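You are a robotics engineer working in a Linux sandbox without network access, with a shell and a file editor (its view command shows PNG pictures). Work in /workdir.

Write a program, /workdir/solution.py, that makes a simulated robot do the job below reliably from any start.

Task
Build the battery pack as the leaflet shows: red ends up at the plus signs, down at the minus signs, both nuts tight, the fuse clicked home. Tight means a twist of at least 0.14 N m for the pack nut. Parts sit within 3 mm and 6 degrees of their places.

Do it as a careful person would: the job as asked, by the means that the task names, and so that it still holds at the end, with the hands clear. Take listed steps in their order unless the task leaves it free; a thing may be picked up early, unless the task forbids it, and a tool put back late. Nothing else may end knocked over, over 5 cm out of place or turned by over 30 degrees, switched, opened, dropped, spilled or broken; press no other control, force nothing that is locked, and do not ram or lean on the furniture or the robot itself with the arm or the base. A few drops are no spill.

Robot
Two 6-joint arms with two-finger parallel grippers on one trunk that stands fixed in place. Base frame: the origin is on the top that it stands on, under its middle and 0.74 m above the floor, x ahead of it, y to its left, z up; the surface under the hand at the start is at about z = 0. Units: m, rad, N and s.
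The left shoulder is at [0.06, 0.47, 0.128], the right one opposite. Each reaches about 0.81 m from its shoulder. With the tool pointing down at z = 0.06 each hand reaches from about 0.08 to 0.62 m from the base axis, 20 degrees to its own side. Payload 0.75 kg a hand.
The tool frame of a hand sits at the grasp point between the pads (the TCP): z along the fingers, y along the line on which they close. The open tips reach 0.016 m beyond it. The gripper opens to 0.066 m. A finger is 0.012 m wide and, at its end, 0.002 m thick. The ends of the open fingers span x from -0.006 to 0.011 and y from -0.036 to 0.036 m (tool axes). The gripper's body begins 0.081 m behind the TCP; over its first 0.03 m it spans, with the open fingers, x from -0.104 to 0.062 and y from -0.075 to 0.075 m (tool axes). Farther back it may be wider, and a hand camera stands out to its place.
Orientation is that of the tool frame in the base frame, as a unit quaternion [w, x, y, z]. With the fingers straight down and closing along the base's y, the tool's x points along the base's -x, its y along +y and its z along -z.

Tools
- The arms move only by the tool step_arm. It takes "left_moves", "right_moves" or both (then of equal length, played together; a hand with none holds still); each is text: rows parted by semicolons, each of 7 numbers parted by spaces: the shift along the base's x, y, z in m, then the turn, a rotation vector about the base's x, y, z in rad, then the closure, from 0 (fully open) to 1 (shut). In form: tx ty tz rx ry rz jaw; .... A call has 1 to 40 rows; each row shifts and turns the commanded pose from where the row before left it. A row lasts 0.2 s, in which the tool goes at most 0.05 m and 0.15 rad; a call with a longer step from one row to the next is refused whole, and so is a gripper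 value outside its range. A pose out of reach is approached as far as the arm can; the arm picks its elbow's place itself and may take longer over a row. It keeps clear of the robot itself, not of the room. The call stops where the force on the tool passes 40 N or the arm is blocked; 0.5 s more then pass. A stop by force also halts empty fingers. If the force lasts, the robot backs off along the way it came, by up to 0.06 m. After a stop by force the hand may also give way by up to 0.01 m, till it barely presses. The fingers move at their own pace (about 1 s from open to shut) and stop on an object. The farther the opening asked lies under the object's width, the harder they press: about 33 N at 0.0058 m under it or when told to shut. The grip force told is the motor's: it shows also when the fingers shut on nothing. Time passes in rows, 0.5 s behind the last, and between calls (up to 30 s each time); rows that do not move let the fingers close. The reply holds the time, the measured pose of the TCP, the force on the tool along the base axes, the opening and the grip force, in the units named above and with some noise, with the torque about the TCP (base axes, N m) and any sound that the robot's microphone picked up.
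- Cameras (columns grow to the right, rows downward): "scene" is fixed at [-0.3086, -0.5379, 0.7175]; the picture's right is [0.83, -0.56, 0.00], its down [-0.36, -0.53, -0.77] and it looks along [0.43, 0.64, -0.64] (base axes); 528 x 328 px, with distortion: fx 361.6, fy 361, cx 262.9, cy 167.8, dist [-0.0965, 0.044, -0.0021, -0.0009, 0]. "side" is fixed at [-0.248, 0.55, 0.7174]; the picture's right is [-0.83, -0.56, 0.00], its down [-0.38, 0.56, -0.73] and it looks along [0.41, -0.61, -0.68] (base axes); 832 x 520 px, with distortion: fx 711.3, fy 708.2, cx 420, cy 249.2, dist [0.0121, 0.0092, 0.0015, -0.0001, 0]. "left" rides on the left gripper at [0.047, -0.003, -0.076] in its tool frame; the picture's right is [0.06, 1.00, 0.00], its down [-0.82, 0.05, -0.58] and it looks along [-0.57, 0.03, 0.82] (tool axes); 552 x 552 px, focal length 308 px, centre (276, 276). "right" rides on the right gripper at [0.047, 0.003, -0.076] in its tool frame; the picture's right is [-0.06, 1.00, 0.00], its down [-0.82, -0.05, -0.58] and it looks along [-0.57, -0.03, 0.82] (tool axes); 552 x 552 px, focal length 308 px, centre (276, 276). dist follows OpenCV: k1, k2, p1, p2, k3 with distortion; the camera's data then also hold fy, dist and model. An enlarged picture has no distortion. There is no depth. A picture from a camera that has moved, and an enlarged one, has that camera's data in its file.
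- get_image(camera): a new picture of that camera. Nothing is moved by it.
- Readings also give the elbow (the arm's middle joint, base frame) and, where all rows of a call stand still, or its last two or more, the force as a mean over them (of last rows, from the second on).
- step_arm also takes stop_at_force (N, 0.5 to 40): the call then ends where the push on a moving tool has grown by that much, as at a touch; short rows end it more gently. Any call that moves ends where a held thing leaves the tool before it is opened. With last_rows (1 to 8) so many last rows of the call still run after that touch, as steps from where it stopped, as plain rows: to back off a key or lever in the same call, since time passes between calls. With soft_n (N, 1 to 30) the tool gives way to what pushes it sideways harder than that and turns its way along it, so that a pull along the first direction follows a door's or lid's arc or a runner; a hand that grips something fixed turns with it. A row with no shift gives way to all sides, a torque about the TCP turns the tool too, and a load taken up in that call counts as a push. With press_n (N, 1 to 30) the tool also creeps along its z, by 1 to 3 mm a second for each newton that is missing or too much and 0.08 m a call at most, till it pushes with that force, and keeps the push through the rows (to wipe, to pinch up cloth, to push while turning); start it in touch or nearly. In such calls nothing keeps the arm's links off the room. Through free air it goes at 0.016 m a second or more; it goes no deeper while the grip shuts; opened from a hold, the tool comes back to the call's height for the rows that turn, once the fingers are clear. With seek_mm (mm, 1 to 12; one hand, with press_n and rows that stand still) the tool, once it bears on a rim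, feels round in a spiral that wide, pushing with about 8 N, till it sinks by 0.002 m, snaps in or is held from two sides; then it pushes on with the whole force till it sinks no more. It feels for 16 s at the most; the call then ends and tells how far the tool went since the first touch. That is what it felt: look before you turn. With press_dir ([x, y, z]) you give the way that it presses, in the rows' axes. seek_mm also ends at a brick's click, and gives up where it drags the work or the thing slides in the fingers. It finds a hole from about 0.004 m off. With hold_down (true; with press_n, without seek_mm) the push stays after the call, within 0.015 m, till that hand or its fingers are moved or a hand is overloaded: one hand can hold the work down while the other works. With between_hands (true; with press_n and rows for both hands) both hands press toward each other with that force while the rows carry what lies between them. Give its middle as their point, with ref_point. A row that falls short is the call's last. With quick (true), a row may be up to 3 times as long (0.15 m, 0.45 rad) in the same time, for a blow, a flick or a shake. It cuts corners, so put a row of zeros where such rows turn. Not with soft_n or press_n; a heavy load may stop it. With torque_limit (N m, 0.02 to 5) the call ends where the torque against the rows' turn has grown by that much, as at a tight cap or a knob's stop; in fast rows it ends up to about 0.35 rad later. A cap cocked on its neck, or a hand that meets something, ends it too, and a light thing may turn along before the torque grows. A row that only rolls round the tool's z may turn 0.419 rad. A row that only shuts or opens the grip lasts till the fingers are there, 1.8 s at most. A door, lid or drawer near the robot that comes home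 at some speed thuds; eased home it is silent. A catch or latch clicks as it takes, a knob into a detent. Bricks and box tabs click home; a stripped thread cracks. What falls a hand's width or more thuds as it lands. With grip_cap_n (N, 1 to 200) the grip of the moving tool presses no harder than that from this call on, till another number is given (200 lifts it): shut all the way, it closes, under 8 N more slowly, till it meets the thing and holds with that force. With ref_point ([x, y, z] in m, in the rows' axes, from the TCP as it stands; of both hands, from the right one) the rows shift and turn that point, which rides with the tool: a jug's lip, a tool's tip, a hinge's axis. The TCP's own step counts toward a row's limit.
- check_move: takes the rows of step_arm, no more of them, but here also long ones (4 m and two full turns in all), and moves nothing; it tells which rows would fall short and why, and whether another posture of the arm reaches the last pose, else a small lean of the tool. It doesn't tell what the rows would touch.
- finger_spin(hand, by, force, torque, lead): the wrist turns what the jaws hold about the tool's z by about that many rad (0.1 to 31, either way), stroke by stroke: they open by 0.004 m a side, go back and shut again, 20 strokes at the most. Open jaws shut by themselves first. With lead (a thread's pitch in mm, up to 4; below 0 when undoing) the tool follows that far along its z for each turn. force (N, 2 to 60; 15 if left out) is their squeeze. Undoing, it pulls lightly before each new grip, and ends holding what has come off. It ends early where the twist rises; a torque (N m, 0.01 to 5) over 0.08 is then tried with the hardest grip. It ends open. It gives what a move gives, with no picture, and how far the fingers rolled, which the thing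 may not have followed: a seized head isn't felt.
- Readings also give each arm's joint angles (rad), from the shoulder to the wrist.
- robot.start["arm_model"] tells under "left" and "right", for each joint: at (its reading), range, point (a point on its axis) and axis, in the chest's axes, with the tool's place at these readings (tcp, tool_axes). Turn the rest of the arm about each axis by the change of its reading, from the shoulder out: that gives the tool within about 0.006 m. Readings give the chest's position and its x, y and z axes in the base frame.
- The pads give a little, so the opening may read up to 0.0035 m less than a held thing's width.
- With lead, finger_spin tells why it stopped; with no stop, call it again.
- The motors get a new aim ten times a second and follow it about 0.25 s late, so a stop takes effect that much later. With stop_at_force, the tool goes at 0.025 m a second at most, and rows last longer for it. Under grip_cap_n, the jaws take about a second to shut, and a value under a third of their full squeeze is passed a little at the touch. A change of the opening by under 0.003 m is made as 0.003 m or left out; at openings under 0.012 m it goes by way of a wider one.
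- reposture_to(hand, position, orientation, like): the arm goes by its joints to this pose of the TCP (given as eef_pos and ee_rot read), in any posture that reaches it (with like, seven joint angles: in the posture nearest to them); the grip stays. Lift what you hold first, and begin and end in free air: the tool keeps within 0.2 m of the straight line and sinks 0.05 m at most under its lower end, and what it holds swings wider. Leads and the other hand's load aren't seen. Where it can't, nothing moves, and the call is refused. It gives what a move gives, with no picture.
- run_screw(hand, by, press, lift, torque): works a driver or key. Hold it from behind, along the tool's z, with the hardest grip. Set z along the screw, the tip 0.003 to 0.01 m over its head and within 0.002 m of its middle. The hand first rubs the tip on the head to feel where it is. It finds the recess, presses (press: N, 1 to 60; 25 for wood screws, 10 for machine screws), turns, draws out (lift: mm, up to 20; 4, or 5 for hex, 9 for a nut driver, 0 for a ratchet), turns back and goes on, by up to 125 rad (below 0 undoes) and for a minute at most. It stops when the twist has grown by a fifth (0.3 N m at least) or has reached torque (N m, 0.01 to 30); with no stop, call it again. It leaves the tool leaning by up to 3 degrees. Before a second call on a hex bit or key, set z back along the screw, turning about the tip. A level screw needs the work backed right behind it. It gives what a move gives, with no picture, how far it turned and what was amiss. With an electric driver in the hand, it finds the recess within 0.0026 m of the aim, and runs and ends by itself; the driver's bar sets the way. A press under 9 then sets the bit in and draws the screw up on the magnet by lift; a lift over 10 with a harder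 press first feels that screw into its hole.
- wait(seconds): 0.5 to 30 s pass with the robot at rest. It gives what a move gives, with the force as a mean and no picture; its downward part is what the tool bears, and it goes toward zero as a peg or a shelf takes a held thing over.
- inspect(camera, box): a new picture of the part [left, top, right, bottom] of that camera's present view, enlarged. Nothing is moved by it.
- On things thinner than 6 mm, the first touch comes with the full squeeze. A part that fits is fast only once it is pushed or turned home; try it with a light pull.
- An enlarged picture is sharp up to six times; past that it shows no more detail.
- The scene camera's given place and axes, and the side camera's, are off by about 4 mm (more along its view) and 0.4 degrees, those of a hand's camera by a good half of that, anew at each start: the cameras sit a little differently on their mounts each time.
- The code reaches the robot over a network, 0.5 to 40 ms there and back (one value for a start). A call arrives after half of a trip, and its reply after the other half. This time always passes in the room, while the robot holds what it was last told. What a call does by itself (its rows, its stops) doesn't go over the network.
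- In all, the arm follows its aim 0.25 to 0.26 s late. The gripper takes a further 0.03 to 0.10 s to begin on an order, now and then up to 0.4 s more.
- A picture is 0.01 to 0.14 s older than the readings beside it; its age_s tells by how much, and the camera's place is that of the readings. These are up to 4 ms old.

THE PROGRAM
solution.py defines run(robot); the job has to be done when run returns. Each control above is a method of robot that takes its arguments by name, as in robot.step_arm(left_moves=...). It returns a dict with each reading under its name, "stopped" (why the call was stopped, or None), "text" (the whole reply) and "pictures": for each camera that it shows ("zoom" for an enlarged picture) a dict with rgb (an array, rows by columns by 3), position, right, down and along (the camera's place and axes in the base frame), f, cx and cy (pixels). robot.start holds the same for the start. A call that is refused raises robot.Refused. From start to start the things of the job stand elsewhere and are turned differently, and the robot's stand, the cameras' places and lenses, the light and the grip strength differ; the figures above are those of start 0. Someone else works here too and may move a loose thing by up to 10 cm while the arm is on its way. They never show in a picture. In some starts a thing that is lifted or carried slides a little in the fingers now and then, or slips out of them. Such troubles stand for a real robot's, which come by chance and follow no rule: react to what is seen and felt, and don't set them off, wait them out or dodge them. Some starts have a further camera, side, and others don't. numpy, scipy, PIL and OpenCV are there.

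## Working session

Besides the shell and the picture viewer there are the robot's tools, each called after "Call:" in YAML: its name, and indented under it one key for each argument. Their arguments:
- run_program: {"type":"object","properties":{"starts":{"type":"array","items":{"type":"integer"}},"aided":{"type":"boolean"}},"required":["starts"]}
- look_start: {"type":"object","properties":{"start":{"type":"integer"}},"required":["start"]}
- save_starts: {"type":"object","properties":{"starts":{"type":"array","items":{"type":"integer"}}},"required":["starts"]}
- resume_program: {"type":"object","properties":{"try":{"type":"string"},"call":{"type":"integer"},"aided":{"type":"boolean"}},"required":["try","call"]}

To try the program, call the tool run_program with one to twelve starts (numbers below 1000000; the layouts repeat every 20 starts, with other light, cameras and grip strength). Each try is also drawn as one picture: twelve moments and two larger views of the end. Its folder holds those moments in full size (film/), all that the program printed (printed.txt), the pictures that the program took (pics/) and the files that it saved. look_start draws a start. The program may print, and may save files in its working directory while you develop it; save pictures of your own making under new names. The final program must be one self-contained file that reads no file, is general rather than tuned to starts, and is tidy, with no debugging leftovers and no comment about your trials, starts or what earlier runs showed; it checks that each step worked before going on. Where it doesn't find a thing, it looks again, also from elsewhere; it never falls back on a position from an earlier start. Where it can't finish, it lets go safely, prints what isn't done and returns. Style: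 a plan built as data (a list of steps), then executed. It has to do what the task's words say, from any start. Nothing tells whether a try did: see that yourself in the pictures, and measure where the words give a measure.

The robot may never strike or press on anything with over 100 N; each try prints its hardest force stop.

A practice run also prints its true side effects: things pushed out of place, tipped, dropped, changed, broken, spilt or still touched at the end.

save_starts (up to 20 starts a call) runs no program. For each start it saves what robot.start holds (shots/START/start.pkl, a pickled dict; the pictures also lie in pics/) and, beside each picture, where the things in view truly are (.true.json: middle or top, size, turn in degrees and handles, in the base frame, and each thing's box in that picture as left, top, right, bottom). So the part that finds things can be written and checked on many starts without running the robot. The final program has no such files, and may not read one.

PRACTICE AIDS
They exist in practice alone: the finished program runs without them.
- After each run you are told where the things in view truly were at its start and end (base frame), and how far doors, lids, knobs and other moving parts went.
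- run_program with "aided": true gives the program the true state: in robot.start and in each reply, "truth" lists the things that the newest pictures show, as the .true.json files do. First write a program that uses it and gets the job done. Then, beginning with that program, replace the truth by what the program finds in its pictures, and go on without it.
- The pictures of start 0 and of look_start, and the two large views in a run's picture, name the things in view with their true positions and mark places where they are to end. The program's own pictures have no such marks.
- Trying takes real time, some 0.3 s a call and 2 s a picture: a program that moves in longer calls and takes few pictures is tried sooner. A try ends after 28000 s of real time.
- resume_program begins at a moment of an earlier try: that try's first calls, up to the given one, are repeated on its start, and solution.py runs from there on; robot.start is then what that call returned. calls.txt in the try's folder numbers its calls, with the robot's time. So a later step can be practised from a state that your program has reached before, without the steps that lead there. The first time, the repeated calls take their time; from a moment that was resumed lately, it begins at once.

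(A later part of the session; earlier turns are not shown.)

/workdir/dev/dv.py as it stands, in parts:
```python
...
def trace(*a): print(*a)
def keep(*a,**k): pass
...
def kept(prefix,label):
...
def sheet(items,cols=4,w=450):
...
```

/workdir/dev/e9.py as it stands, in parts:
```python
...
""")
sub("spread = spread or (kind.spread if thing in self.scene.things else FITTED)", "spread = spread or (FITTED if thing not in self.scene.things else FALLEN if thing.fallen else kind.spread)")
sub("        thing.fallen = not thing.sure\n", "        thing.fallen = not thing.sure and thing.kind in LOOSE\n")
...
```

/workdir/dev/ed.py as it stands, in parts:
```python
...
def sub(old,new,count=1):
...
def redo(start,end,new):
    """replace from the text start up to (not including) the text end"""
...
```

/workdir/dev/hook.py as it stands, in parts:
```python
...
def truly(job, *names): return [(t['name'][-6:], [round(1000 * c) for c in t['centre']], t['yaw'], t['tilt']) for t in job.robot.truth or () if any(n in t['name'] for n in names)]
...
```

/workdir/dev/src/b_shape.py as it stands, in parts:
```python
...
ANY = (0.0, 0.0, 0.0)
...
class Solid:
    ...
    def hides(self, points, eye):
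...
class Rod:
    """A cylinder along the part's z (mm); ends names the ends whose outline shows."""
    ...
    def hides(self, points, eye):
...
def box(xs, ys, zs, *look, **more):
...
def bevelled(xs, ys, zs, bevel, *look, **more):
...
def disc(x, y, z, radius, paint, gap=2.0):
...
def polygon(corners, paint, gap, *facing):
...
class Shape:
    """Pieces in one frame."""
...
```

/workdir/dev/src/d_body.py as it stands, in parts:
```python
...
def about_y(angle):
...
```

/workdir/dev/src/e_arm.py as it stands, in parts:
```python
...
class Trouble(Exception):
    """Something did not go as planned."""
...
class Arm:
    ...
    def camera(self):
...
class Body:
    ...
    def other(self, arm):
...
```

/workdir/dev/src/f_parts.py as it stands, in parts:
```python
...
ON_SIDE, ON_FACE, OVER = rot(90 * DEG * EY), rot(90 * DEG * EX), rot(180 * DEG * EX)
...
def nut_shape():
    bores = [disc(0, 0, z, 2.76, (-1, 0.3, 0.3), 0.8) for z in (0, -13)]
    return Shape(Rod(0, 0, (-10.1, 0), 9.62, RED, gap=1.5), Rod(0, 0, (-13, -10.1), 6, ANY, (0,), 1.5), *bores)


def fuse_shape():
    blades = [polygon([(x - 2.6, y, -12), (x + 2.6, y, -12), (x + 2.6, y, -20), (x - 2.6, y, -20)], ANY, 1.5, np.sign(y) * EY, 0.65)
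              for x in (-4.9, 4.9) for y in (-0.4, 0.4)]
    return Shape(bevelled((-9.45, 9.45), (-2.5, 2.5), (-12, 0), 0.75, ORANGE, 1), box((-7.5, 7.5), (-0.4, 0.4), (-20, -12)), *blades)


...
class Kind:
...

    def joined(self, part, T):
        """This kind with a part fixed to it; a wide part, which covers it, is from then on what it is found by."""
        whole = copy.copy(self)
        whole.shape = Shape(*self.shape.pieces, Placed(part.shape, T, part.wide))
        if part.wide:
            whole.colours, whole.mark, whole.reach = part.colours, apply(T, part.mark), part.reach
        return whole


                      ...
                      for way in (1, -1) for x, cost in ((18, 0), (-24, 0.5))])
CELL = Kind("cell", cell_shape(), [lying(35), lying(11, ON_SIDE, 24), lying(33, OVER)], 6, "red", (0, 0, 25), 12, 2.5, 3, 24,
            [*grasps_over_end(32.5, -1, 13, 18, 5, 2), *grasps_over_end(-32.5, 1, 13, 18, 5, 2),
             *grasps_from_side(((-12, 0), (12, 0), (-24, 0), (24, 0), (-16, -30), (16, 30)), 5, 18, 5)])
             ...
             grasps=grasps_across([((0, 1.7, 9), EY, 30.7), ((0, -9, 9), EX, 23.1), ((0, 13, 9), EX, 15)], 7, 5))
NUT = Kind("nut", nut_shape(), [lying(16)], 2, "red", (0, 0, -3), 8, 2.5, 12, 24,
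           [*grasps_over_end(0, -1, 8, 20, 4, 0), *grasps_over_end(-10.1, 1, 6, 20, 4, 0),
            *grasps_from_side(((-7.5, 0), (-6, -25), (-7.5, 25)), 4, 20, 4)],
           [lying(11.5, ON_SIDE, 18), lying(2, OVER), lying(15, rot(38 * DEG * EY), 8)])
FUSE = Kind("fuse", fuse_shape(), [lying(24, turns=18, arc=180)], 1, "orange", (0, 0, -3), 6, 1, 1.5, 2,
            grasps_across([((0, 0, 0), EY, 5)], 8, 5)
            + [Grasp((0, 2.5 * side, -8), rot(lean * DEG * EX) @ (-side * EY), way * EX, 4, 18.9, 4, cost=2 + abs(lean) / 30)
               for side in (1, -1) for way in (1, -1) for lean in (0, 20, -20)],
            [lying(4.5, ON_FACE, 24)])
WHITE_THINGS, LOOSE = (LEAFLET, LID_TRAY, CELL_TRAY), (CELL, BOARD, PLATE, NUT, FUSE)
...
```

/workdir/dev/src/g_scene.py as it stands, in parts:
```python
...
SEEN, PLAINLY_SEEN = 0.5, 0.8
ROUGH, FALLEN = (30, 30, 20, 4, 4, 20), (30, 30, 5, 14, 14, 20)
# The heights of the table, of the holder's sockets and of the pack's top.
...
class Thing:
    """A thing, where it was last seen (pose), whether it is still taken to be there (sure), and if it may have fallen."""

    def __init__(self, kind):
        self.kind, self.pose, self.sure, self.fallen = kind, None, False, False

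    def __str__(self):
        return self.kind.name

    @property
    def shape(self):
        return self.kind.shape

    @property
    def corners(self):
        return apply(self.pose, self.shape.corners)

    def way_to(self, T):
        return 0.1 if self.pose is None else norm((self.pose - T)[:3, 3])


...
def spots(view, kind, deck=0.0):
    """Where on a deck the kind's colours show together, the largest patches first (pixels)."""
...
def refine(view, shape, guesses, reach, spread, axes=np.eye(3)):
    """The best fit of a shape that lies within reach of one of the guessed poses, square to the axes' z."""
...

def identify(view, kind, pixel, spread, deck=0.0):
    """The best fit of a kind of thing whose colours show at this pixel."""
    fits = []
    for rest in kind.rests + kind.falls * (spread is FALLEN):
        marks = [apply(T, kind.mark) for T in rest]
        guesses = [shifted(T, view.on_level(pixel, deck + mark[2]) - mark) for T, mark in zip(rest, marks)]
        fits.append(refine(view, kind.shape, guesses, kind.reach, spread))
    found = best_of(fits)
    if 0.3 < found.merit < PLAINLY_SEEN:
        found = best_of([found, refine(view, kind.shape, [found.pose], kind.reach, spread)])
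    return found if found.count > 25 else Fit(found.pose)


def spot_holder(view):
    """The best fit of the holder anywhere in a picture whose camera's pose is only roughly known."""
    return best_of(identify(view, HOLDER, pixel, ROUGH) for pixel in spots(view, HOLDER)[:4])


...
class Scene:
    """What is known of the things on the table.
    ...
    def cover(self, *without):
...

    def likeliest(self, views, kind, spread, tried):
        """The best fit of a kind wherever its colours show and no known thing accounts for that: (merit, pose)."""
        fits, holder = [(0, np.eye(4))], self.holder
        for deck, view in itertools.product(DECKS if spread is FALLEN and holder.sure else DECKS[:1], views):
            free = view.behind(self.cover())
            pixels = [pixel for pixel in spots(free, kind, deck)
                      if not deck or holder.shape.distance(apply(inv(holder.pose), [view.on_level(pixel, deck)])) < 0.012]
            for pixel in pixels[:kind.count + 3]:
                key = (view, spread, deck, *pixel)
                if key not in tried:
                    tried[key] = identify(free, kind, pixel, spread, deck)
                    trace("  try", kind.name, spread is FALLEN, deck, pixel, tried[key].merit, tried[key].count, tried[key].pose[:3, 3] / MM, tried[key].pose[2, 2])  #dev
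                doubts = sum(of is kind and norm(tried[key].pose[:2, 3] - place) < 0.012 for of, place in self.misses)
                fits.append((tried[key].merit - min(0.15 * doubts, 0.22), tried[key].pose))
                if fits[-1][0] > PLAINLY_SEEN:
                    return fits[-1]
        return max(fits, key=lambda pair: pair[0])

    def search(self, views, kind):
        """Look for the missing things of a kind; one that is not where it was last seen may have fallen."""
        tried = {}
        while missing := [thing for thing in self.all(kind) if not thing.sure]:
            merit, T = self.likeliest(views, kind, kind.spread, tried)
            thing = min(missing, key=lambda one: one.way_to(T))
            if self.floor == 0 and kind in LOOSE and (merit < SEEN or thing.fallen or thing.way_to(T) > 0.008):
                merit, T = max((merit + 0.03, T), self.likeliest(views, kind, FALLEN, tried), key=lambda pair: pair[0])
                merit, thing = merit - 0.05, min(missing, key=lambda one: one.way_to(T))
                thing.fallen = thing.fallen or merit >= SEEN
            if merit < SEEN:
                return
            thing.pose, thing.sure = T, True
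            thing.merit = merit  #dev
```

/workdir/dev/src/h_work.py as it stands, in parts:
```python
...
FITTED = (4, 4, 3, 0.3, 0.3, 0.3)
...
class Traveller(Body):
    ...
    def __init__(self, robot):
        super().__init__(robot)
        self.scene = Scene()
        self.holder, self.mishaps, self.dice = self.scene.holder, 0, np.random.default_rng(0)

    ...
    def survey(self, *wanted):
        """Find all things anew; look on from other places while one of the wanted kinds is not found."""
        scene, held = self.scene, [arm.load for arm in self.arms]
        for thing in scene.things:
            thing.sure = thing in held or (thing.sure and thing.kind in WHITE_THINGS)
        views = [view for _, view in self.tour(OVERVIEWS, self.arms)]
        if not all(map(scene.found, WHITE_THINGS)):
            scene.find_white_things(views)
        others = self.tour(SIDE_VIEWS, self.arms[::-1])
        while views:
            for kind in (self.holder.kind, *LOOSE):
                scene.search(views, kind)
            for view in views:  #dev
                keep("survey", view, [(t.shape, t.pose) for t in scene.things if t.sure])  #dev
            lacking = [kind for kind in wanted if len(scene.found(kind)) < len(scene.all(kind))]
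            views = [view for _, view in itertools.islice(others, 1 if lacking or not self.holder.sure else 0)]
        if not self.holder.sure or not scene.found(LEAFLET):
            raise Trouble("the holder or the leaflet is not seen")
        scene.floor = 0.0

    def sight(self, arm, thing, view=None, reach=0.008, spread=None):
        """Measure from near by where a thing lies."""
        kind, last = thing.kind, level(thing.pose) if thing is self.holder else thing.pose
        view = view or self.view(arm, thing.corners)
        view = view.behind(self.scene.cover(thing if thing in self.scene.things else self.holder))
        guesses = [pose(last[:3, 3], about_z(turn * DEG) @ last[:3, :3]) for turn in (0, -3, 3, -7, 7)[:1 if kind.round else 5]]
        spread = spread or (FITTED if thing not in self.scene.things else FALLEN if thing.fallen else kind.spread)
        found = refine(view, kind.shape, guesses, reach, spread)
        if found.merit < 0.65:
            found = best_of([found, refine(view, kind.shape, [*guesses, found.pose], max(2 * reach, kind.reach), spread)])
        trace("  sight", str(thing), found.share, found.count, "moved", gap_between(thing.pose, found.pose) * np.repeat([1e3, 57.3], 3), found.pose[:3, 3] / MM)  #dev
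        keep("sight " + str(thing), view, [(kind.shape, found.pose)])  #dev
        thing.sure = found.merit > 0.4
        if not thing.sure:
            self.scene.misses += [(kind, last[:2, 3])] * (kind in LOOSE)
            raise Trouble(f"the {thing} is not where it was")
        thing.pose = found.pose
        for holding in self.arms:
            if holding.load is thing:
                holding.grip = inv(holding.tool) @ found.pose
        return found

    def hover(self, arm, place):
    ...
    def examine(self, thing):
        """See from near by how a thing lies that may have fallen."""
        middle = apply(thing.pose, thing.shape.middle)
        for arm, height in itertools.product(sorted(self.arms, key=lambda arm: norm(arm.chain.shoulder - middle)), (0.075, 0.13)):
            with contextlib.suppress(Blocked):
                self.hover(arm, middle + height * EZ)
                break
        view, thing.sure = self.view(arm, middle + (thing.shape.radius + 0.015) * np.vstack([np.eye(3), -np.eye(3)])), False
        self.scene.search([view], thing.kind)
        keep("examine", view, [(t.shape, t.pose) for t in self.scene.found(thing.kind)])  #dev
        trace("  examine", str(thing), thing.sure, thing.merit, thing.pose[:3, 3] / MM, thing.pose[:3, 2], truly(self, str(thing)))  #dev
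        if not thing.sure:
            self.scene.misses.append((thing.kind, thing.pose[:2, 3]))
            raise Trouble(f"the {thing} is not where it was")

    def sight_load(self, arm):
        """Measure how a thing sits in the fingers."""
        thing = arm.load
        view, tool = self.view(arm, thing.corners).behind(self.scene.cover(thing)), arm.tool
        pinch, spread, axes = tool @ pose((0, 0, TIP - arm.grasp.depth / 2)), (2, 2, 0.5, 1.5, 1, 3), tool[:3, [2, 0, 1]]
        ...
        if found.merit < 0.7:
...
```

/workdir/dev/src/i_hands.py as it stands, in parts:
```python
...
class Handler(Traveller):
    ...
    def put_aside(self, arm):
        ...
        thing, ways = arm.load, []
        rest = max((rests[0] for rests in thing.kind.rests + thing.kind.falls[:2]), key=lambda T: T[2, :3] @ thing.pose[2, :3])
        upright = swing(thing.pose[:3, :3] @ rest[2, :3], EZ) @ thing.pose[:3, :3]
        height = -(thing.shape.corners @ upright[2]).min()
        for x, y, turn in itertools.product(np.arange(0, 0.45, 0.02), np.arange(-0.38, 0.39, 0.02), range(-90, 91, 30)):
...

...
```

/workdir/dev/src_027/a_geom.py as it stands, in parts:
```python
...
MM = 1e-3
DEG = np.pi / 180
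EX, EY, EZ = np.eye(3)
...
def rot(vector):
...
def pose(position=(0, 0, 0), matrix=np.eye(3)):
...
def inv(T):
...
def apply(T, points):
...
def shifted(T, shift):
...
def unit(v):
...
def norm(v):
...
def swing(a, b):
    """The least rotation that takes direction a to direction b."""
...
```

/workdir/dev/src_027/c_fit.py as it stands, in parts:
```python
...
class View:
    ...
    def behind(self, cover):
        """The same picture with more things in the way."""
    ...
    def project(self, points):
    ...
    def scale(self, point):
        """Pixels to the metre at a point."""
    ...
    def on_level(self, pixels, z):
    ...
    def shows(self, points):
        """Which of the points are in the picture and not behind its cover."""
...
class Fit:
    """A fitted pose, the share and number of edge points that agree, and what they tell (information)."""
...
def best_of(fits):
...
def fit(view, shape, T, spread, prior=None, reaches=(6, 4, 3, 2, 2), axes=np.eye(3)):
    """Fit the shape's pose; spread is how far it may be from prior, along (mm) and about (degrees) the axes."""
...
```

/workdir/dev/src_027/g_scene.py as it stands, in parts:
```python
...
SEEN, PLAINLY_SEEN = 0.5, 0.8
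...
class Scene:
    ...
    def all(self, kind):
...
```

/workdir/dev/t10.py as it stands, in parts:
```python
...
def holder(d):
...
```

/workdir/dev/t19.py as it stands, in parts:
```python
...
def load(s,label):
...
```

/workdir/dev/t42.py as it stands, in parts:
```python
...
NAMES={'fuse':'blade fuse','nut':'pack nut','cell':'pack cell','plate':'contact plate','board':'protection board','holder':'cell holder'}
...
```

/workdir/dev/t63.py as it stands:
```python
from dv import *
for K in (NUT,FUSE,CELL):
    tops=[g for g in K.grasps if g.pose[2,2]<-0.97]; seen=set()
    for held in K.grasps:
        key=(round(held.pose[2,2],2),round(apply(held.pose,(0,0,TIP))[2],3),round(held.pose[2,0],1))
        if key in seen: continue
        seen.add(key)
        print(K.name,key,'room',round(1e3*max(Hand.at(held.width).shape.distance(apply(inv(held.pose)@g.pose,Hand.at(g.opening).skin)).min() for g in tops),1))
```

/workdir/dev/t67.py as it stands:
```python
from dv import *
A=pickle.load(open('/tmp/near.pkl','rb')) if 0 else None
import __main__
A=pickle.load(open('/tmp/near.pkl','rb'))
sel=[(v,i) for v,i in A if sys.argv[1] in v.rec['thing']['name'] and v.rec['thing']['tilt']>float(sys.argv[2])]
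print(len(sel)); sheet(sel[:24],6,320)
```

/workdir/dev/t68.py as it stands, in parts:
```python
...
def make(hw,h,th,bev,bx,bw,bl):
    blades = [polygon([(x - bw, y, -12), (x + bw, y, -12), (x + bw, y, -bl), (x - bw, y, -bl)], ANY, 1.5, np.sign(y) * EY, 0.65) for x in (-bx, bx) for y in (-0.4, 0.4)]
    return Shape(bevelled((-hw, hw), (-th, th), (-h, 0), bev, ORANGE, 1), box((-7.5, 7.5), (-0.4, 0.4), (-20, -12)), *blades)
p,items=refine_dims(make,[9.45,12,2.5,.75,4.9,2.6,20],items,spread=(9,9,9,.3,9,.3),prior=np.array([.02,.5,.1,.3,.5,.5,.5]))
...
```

View /workdir/dev/t.png

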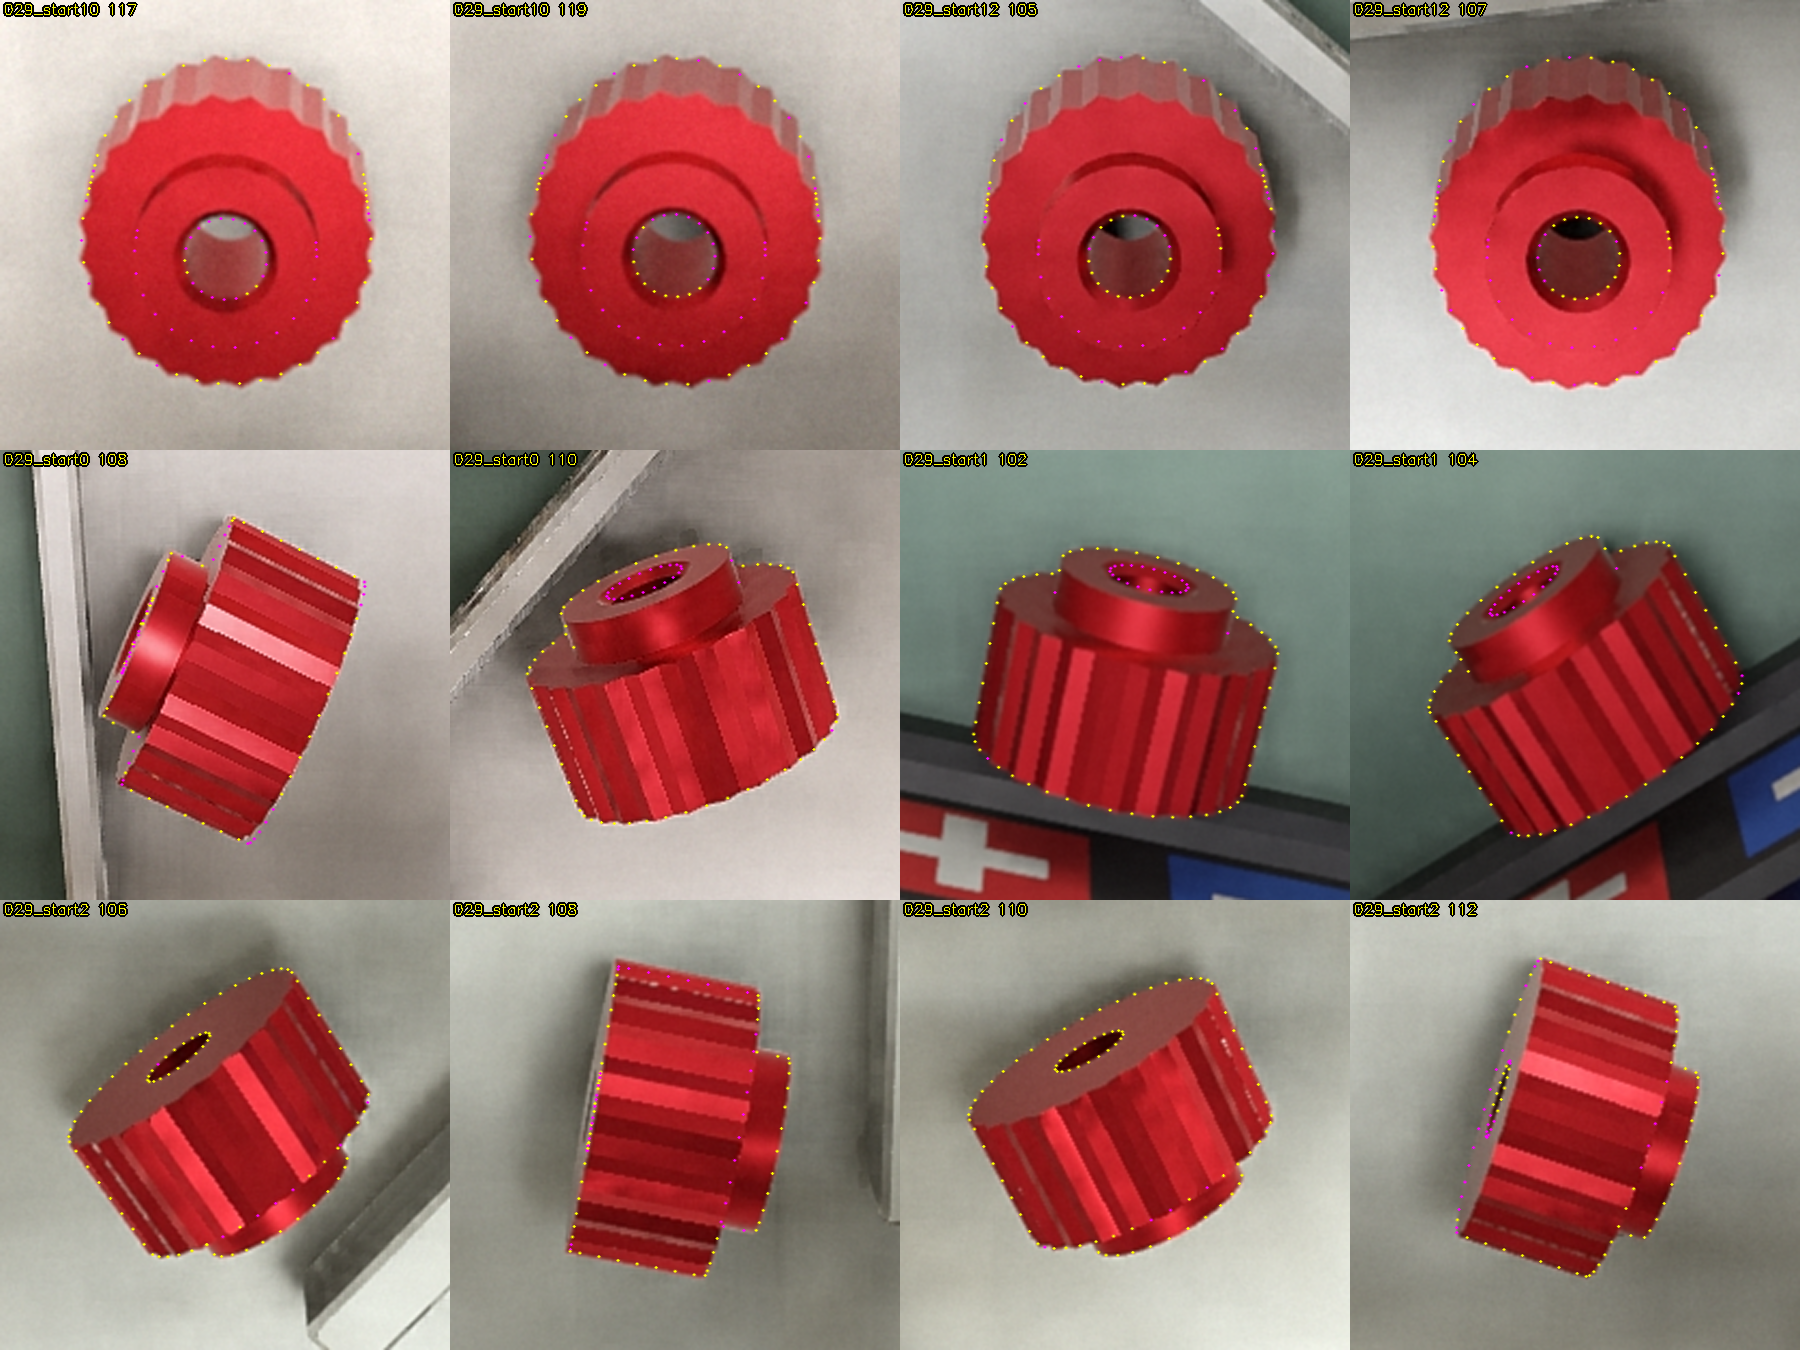

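```bash
cd /workdir/dev; cat > e12.py <<'E'
from ed import *
sub('''    bores = [disc(0, 0, z, 2.76, (-1, 0.3, 0.3), 0.8) for z in (0, -13)]''','''    bores = [disc(0, 0, z, radius, (-1, 0.3, 0.3), 0.8) for z, radius in ((0, 2.76), (-12.9, 3.4))]''')
sub('Rod(0, 0, (-13, -10.1), 6, ANY, (0,), 1.5)','Rod(0, 0, (-12.9, -10.1), 6, ANY, (0,), 1.5)')
redo('    blades = [polygon(','    return Shape(bevelled((-9.45','''    blades = [polygon([(x + dx, y, z) for dx, z in ((-2.66, -12), (2.66, -12), (2.66, -19.8), (-2.66, -19.8))], ANY, 0.8,
                      np.sign(y) * EY, 0.65) for x in (-4.7, 4.7) for y in (-0.4, 0.4)]
''')
sub('box((-7.5, 7.5), (-0.4, 0.4), (-20, -12))','box((-7.3, 7.3), (-0.4, 0.4), (-19.8, -12))')
sub('6, "red", (0, 0, 25), 12,','6, "red", (0, 0, 20), 12,')
sub('2, "red", (0, 0, -3), 8,','2, "red", (0, 0, -5), 8,')
sub('"orange", (0, 0, -3), 6,','"orange", (0, 0, -6), 6,')
sub('((-7.5, 0), (-6, -25), (-7.5, 25))','((-6, -25), (-5.5, -38))')
sub('''rot(lean * DEG * EX) @ (-side * EY), way * EX, 4, 18.9, 4, cost=2 + abs(lean) / 30)
               for side in (1, -1) for way in (1, -1) for lean in (0, 20, -20)],''','''unit(slope * EZ - side * EY), way * EX, 4, 18.9, 4, cost=cost)
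               for side in (1, -1) for way in (1, -1) for slope, cost in ((0.3, 2), (0, 2.5))],''')
sub('''    @property
    def merit(self):
        return self.share * self.count / (self.count + 8)
''','''    @property
    def merit(self):
        return self.share * self.count / (self.count + 8)

    @property
    def evidence(self):
        return self.share * self.count
''')
sub('(30, 30, 5, 14, 14, 20)','(30, 30, 3, 14, 14, 20)')
redo('def identify(view, kind','def spot_holder','''def identify(view, kind, pixel, spread, deck=0.0):
    """The best fit of a kind of thing whose colours show at this pixel; a fallen one is also tried end for end."""
    fits = []
    for rest in kind.rests + kind.falls * (spread is FALLEN):
        marks = [apply(T, kind.mark) for T in rest]
        guesses = [shifted(T, view.on_level(pixel, deck + mark[2]) - mark) for T, mark in zip(rest, marks)]
        fits.append(refine(view, kind.shape, guesses, kind.reach, spread))
    found = best_of(fits)
    if 0.3 < found.merit < PLAINLY_SEEN:
        found = best_of([found, refine(view, kind.shape, [found.pose], kind.reach, spread)])
    if spread is FALLEN and found.merit > 0.3:
        flipped = found.pose @ pose(kind.mark, about_y(np.pi)) @ pose(-kind.mark)
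        found = max(found, *fits, refine(view, kind.shape, [flipped], 0.003, spread), key=lambda one: one.evidence)
    return found if found.count > 25 else Fit(found.pose)


''')
redo('    def likeliest(self, views','','''    def likeliest(self, views, kind, spread, tried):
        """The best fit of a kind wherever its colours show and no known thing accounts for that: (merit, pose)."""
        fits = [(0, np.eye(4))]
        taken = [apply(thing.pose, kind.mark) for thing in self.found(kind)]
        for deck, view in itertools.product(DECKS if spread is FALLEN else DECKS[:1], views):
            free = view.behind(self.cover())
            pixels = [pixel for pixel in spots(free, kind, deck)
                      if not deck or self.holder.hides(view.on_level([pixel], deck - 0.004), view)]
            for pixel in pixels[:kind.count + 3]:
                key = (view, spread, deck, *pixel)
                if key not in tried:
                    tried[key] = identify(free, kind, pixel, spread, deck)
                    trace("  try", kind.name, spread is FALLEN, deck, pixel, tried[key].merit, tried[key].count, tried[key].pose[:3, 3] / MM, tried[key].pose[2, 2])  #dev
                T = tried[key].pose
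                if any(norm((apply(T, kind.mark) - mark)[:2]) < 0.012 for mark in taken):
                    continue
                doubts = sum(of is kind and norm(T[:2, 3] - place) < 0.012 for of, place in self.misses)
                fits.append((tried[key].merit - min(0.15 * doubts, 0.22), T))
                if fits[-1][0] > PLAINLY_SEEN:
                    return fits[-1]
        return max(fits, key=lambda pair: pair[0])

    def search(self, views, kind, wanted=False):
        """Look for the missing things of a kind; a wanted one that is not where it was last seen may have fallen."""
        tried = {}
        while missing := [thing for thing in self.all(kind) if not thing.sure]:
            merit, T = self.likeliest(views, kind, kind.spread, tried)
            thing = min(missing, key=lambda one: one.way_to(T))
            if thing.fallen or wanted and (merit < SEEN or thing.way_to(T) > 0.008):
                merit, T = max((merit + 0.03, T), self.likeliest(views, kind, FALLEN, tried), key=lambda pair: pair[0])
                merit, thing = merit - 0.03, min(missing, key=lambda one: one.way_to(T))
                thing.fallen = thing.fallen or merit >= SEEN
            if merit < SEEN:
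                return
            thing.pose, thing.sure = T, True
            thing.merit = merit  #dev

    def look_again(self, view, thing):
        """The fit of a fallen thing in a picture from near by, at the nearest spot where it shows."""
        kind, view = thing.kind, view.behind([(other.shape, other.pose) for other in self.found(thing.kind) if other is not thing])
        deck = max(deck for deck in DECKS if deck <= max(0.0, thing.corners[:, 2].min() + 0.018))
        expected = view.project(apply(thing.pose, kind.mark))
        pixels = sorted(spots(view, kind, deck), key=lambda pixel: norm(pixel - expected))[:3]
        fits = (identify(view, kind, pixel, FALLEN, deck) for pixel in pixels)
        return next((found for found in fits if found.merit > 0.45), None)
''')
sub('''    def way_to(self, T):''','''    def hides(self, points, view):
        return self.sure and self.shape.hides(*(apply(inv(self.pose), some) for some in (points, view.camera[:3, 3]))).all()

    def way_to(self, T):''')
redo('        view, thing.sure = self.view(arm, middle +','    def sight_load','''        view = self.view(arm, middle + (thing.shape.radius + 0.025) * np.vstack([np.eye(3), -np.eye(3)]))
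        found = self.scene.look_again(view, thing)
        keep("examine", view, [(thing.shape, (found or thing).pose)])  #dev
        trace("  examine", str(thing), found and found.merit, (found or thing).pose[:3, 3] / MM, (found or thing).pose[:3, 2], truly(self, str(thing)))  #dev
        self.note_sighting(thing, found)

''')
sub('''        thing.sure = found.merit > 0.4
        if not thing.sure:
            self.scene.misses += [(kind, last[:2, 3])] * (kind in LOOSE)
            raise Trouble(f"the {thing} is not where it was")
        thing.pose = found.pose
''','''        self.note_sighting(thing, found if found.merit > 0.4 else None)

    def note_sighting(self, thing, found):
        thing.sure = found is not None
        if not thing.sure:
            self.scene.misses += [(thing.kind, thing.pose[:2, 3])] * (thing.kind in LOOSE)
            raise Trouble(f"the {thing} is not where it was")
        thing.pose = found.pose
''')
sub('''                holding.grip = inv(holding.tool) @ found.pose
        return found
''','''                holding.grip = inv(holding.tool) @ found.pose
''')
sub('scene.search(views, kind)\n','scene.search(views, kind, kind is self.wanted)\n')
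sub('''        self.scene = Scene()
''','''        self.scene, self.wanted = Scene(), None
''')
E
python e12.py; grep -n "= self.sight(" src/*.py; python t63.py | grep -v cell
cat > t66.py <<'E'
from dv import *
import dv,time,multiprocessing as mp
from t42 import NAMES
dv.trace=lambda *a: None
def one(v):
    t=v.rec['thing']; k=[k for k in LOOSE if NAMES[k.name]==t['name']][0]; S=Scene(); th=S.all(k)[0]; t0=time.process_time()
    th.pose=pose(np.array(t['centre'])-k.mark*(k is not CELL)-(0,0,.02*(k is CELL))); 
    if k is CELL: th.pose=pose(t['centre'],ON_SIDE); 
    F=S.look_again(v,th); v.blurs={}
    if F is None: return f"{v.name} {v.n} {th} MISS",(v,[])
    m=apply(F.pose,k.shape.middle); tilt=np.arccos(np.clip(F.pose[2,2],-1,1))/DEG
    bad=norm((m-t['centre'])[:2])>0.012 or abs(tilt-t['tilt'])>12 or abs(m[2]-t['centre'][2])>.005
    return f"{'!!' if bad else ''}{v.name[4:]} {th}:{F.merit:.2f} d{norm((m-t['centre'])[:2])*1e3:.0f},{(m-t['centre'])[2]*1e3:.0f} {tilt:.0f}/{t['tilt']:.0f} {time.process_time()-t0:.0f}s",(v,[(k.shape,F.pose)])
if __name__=='__main__':
    V=[v for v in kept('029','near') if v.rec['thing']['tilt']>5]; A=[]
    V.sort(key=lambda v:v.rec['thing']['name'])
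    for r,item in mp.Pool(2).imap(one,V): print(r,end=' | ',flush=True); A.append(item)
    pickle.dump(A,open('/tmp/near.pkl','wb'))
E
time python t66.py
```

```text
nut (np.float64(-1.0), np.float64(-0.008), np.float64(0.0)) room -5.0
nut (np.float64(1.0), np.float64(-0.004), np.float64(0.0)) room 4.1
nut (np.float64(0.42), np.float64(-0.001), np.float64(-0.9)) room 1.4
nut (np.float64(0.42), np.float64(-0.007), np.float64(0.9)) room 2.3
nut (np.float64(0.62), np.float64(-0.0), np.float64(-0.8)) room 2.4
nut (np.float64(0.62), np.float64(-0.006), np.float64(0.8)) room 3.3
fuse (np.float64(-1.0), np.float64(-0.008), np.float64(0.0)) room -5.0
fuse (np.float64(-0.94), np.float64(-0.009), np.float64(0.3)) room -19.6
fuse (np.float64(-0.94), np.float64(-0.006), np.float64(-0.3)) room -23.8
fuse (np.float64(-0.82), np.float64(-0.009), np.float64(0.6)) room -18.9
fuse (np.float64(-0.82), np.float64(-0.005), np.float64(-0.6)) room -21.5
fuse (np.float64(0.29), np.float64(-0.004), np.float64(-1.0)) room 1.6
fuse (np.float64(0.0), np.float64(-0.005), np.float64(-1.0)) room 1.0
fuse (np.float64(0.29), np.float64(-0.01), np.float64(1.0)) room 2.5
fuse (np.float64(0.0), np.float64(-0.011), np.float64(1.0)) room 1.8
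!!start0 fuse:0.64 d1,-2 63/90 3s | start0 fuse:0.69 d3,-3 83/90 3s | !!start1 fuse:0.79 d9,5 90/90 2s | start1 fuse:0.84 d8,2 91/90 2s | 029_start10 109 fuse MISS | 029_start10 111 fuse MISS | start12 fuse:0.85 d0,-1 83/90 2s | start12 fuse:0.80 d0,0 78/90 2s | start15 fuse:0.82 d2,0 114/112 2s | !!start15 fuse:0.80 d0,-4 95/112 2s | start16 fuse:0.62 d5,-4 101/90 2s | !!start16 fuse:0.91 d4,-2 78/90 2s | start2 fuse:0.84 d4,1 91/90 2s | start2 fuse:0.84 d3,-1 83/90 2s | !!start5 fuse:0.60 d12,-2 175/90 2s | !!start5 fuse:0.49 d11,-7 12/90 2s | start6 fuse:0.85 d5,-1 81/90 2s | start6 fuse:0.80 d5,-3 78/90 3s | start7 fuse:0.84 d7,-1 91/90 2s | start7 fuse:0.79 d6,1 87/90 2s | start8 fuse:0.88 d8,3 94/87 2s | !!start8 fuse:0.67 d1,-2 75/87 2s | start9 fuse:0.77 d9,5 91/90 3s | start9 fuse:0.79 d9,0 90/90 3s | start15 plate:0.91 d1,-1 14/14 2s | start15 plate:0.96 d0,-1 14/14 2s | start0 cell:0.73 d2,-2 90/90 3s | start0 cell:0.68 d3,-2 89/90 2s | start10 cell:0.63 d7,-2 95/96 3s | start10 cell:0.64 d7,-3 95/96 2s | start10 cell:0.65 d6,-1 90/90 3s | start10 cell:0.67 d7,-1 92/90 3s | start12 cell:0.75 d3,-0 90/90 3s | start12 cell:0.79 d2,0 90/90 3s | start15 cell:0.65 d2,-1 91/90 3s | start15 cell:0.68 d2,-0 90/90 3s | start15 cell:0.58 d3,1 91/90 2s | start15 cell:0.65 d4,-1 90/90 2s | start16 cell:0.70 d3,-1 87/90 3s | start16 cell:0.70 d3,-0 89/90 3s | start16 cell:0.63 d5,1 91/90 3s | start16 cell:0.66 d5,-2 89/90 2s | start2 cell:0.65 d2,-3 86/87 2s | start2 cell:0.72 d3,-3 90/87 3s | start5 cell:0.59 d6,2 91/90 2s | start5 cell:0.59 d5,3 93/90 3s | start6 cell:0.79 d7,1 100/99 2s | start6 cell:0.66 d7,-2 98/99 2s | start0 nut:0.55 d2,4 86/90 4s | start0 nut:0.67 d1,2 89/90 4s | start1 nut:0.64 d4,3 89/90 4s | start1 nut:0.58 d5,4 89/90 4s | start10 nut:0.89 d5,-1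 39/38 3s | start10 nut:0.87 d4,1 39/38 3s | start10 nut:0.71 d5,-1 179/180 4s | start10 nut:0.66 d5,-1 179/180 4s | start12 nut:0.73 d1,-0 179/180 4s | start12 nut:0.76 d2,-0 179/180 3s | start2 nut:0.86 d3,1 90/90 3s | start2 nut:0.62 d4,-2 92/90 4s | start2 nut:0.85 d3,1 90/90 3s | start2 nut:0.57 d3,3 91/90 4s | start5 nut:0.75 d4,1 90/90 4s | start5 nut:0.71 d5,1 90/90 4s | start7 nut:0.57 d6,4 86/90 4s | !!start7 nut:0.71 d22,1 91/90 8s | start7 nut:0.66 d8,2 89/90 4s | start7 nut:0.65 d5,3 92/90 4s | start16 board:0.74 d3,-0 14/14 3s | start16 board:0.71 d3,-0 14/14 2s | 029_start9 99 board MISS | 029_start9 101 board MISS | 
real	1m45.616s
user	3m13.778s
sys	0m3.667s
```

```bash
cd /workdir/dev; cat > e13.py <<'E'
from ed import *
sub('''        found = max(found, *fits, refine(view, kind.shape, [flipped], 0.003, spread), key=lambda one: one.evidence)
''','''        found = max(found, *fits, refine(view, kind.shape, [flipped], 0.003, spread), key=lambda one: one.evidence)
        even = refine(view, kind.shape, [kind.at_rest(found.pose)], 0.003, (*spread[:3], 0.5, 0.5, 20))
        found = even if even.evidence > 0.88 * found.evidence else found
''')
sub('''    def joined(self, part, T):''','''    def at_rest(self, T):
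        """A pose turned about the thing's middle, so that it stands or lies level on the nearest of its sides."""
        up = max(np.vstack([np.eye(3), -np.eye(3)]) if not self.round else (EZ, -EZ, unit(T[2, :3] * (1, 1, 0))),
                 key=lambda side: side @ T[2, :3])
        middle = pose(apply(T, self.shape.middle))
        return middle @ pose(matrix=swing(T[:3, :3] @ up, EZ)) @ inv(middle) @ T

    def joined(self, part, T):''')
sub('''        rest = max((rests[0] for rests in thing.kind.rests + thing.kind.falls[:2]), key=lambda T: T[2, :3] @ thing.pose[2, :3])
        upright = swing(thing.pose[:3, :3] @ rest[2, :3], EZ) @ thing.pose[:3, :3]
''','''        upright = thing.kind.at_rest(thing.pose)[:3, :3]
''')
sub('''spread or (FITTED if thing not in self.scene.things else FALLEN if thing.fallen else kind.spread)''','''spread or (kind.spread if thing in self.scene.things else FITTED)''')
sub('"orange", (0, 0, -6), 6, 1, 1.5, 2,','"orange", (0, 0, -6), 6, 1.5, 1.5, 2,')
E
python e13.py; time python t66.py | tr '|' '\n' | grep -v "cell\|nut" | tr '\n' '|'; python t67.py board 5
```

```text
!!start0 fuse:0.64 d1,-2 63/90 2s | start0 fuse:0.69 d3,-3 83/90 2s | !!start1 fuse:0.79 d9,5 90/90 2s | start1 fuse:0.84 d8,2 90/90 1s | 029_start10 109 fuse MISS | 029_start10 111 fuse MISS | start12 fuse:0.85 d0,-1 83/90 1s | start12 fuse:0.80 d0,0 78/90 1s | start15 fuse:0.82 d2,0 114/112 1s | !!start15 fuse:0.80 d0,-4 95/112 2s | start16 fuse:0.62 d5,-4 101/90 2s | !!start16 fuse:0.91 d4,-2 78/90 2s | start2 fuse:0.83 d4,1 90/90 2s | start2 fuse:0.84 d3,-1 83/90 2s | !!start5 fuse:0.62 d12,-4 180/90 2s | !!start5 fuse:0.49 d11,-7 12/90 1s | start6 fuse:0.85 d5,-1 81/90 1s | start6 fuse:0.80 d5,-3 78/90 2s | start7 fuse:0.81 d7,-1 90/90 1s | start7 fuse:0.79 d6,1 87/90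 2s | start8 fuse:0.88 d8,3 94/87 1s | !!start8 fuse:0.67 d1,-2 75/87 2s | start9 fuse:0.77 d9,5 91/90 2s | start9 fuse:0.79 d9,-0 90/90 2s | start15 plate:0.91 d1,-1 14/14 2s | start15 plate:0.96 d0,-1 14/14 1s | start16 board:0.74 d3,-0 14/14 2s | start16 board:0.71 d3,-0 14/14 3s | 029_start9 99 board MISS | 029_start9 101 board MISS | |4
real	1m19.790s
user	2m31.544s
sys	0m2.908s
```

View /workdir/dev/t.png

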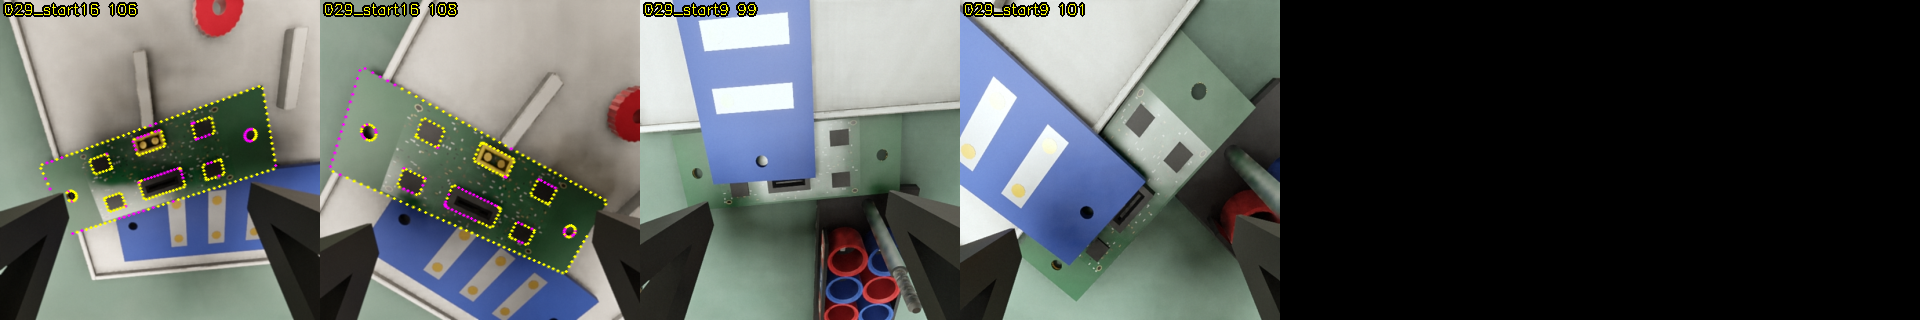

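```bash
cd /workdir/dev; cat > t70.py <<'E'
from dv import *
A=pickle.load(open('/tmp/near.pkl','rb')); out=[]
def crop(v,T,r=.016):
    c=v.project(apply(T,(0,0,-.009))); k=int(r*v.scale(T[:3,3])); x,y=(c-k).astype(int).clip(0); w=copy.copy(v); w.rgb=v.rgb[y:y+2*k,x:x+2*k]; w.centre=v.centre-(x,y); w.size=np.array(w.rgb.shape[1::-1]); w.blurs={}; return w
for v,it in A:
    t=v.rec['thing']
    if 'fuse' in t['name'] and it and t['tilt']==90 and abs(it[0][1][2,2])>0.1 and v.name!='029_start5':
        T=it[0][1]; F=fit(v,FUSE.shape,T,FALLEN,reaches=(2,)); E=refine(v,FUSE.shape,[FUSE.at_rest(T)],0.003,(30,30,3,.5,.5,20))
        print(v.name,F.count,round(F.share,2),E.count,round(E.share,2),E.pose[2,:3],(E.pose[2,3]-t['centre'][2])*1e3)
        out+=[(crop(v,T),[(FUSE.shape,T)]),(crop(v,T),[(FUSE.shape,E.pose)])]
sheet(out[4:16],4,450)
E
python t70.py
```

```text
029_start0 81 0.68 72 0.61 [-0.  1.  0.] 0.42495393124514746
029_start0 83 0.72 71 0.59 [0. 1. 0.] -0.9467096798397735
029_start12 104 0.9 87 0.72 [-0.  1.  0.] -0.7350868118237037
029_start12 104 0.87 100 0.75 [-0.  1.  0.] -0.009461750992079826
029_start16 82 0.68 73 0.61 [-0.  1. -0.] -1.4222884893854573
029_start16 113 0.97 82 0.68 [-0.  1. -0.] -0.855018404776981
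029_start2 108 0.9 88 0.73 [0. 1. 0.] 0.06740917922759332
029_start6 106 0.91 74 0.62 [0. 1. 0.] -0.44911991941289087
029_start6 99 0.85 90 0.75 [0. 1. 0.] -3.4118921663826645
```

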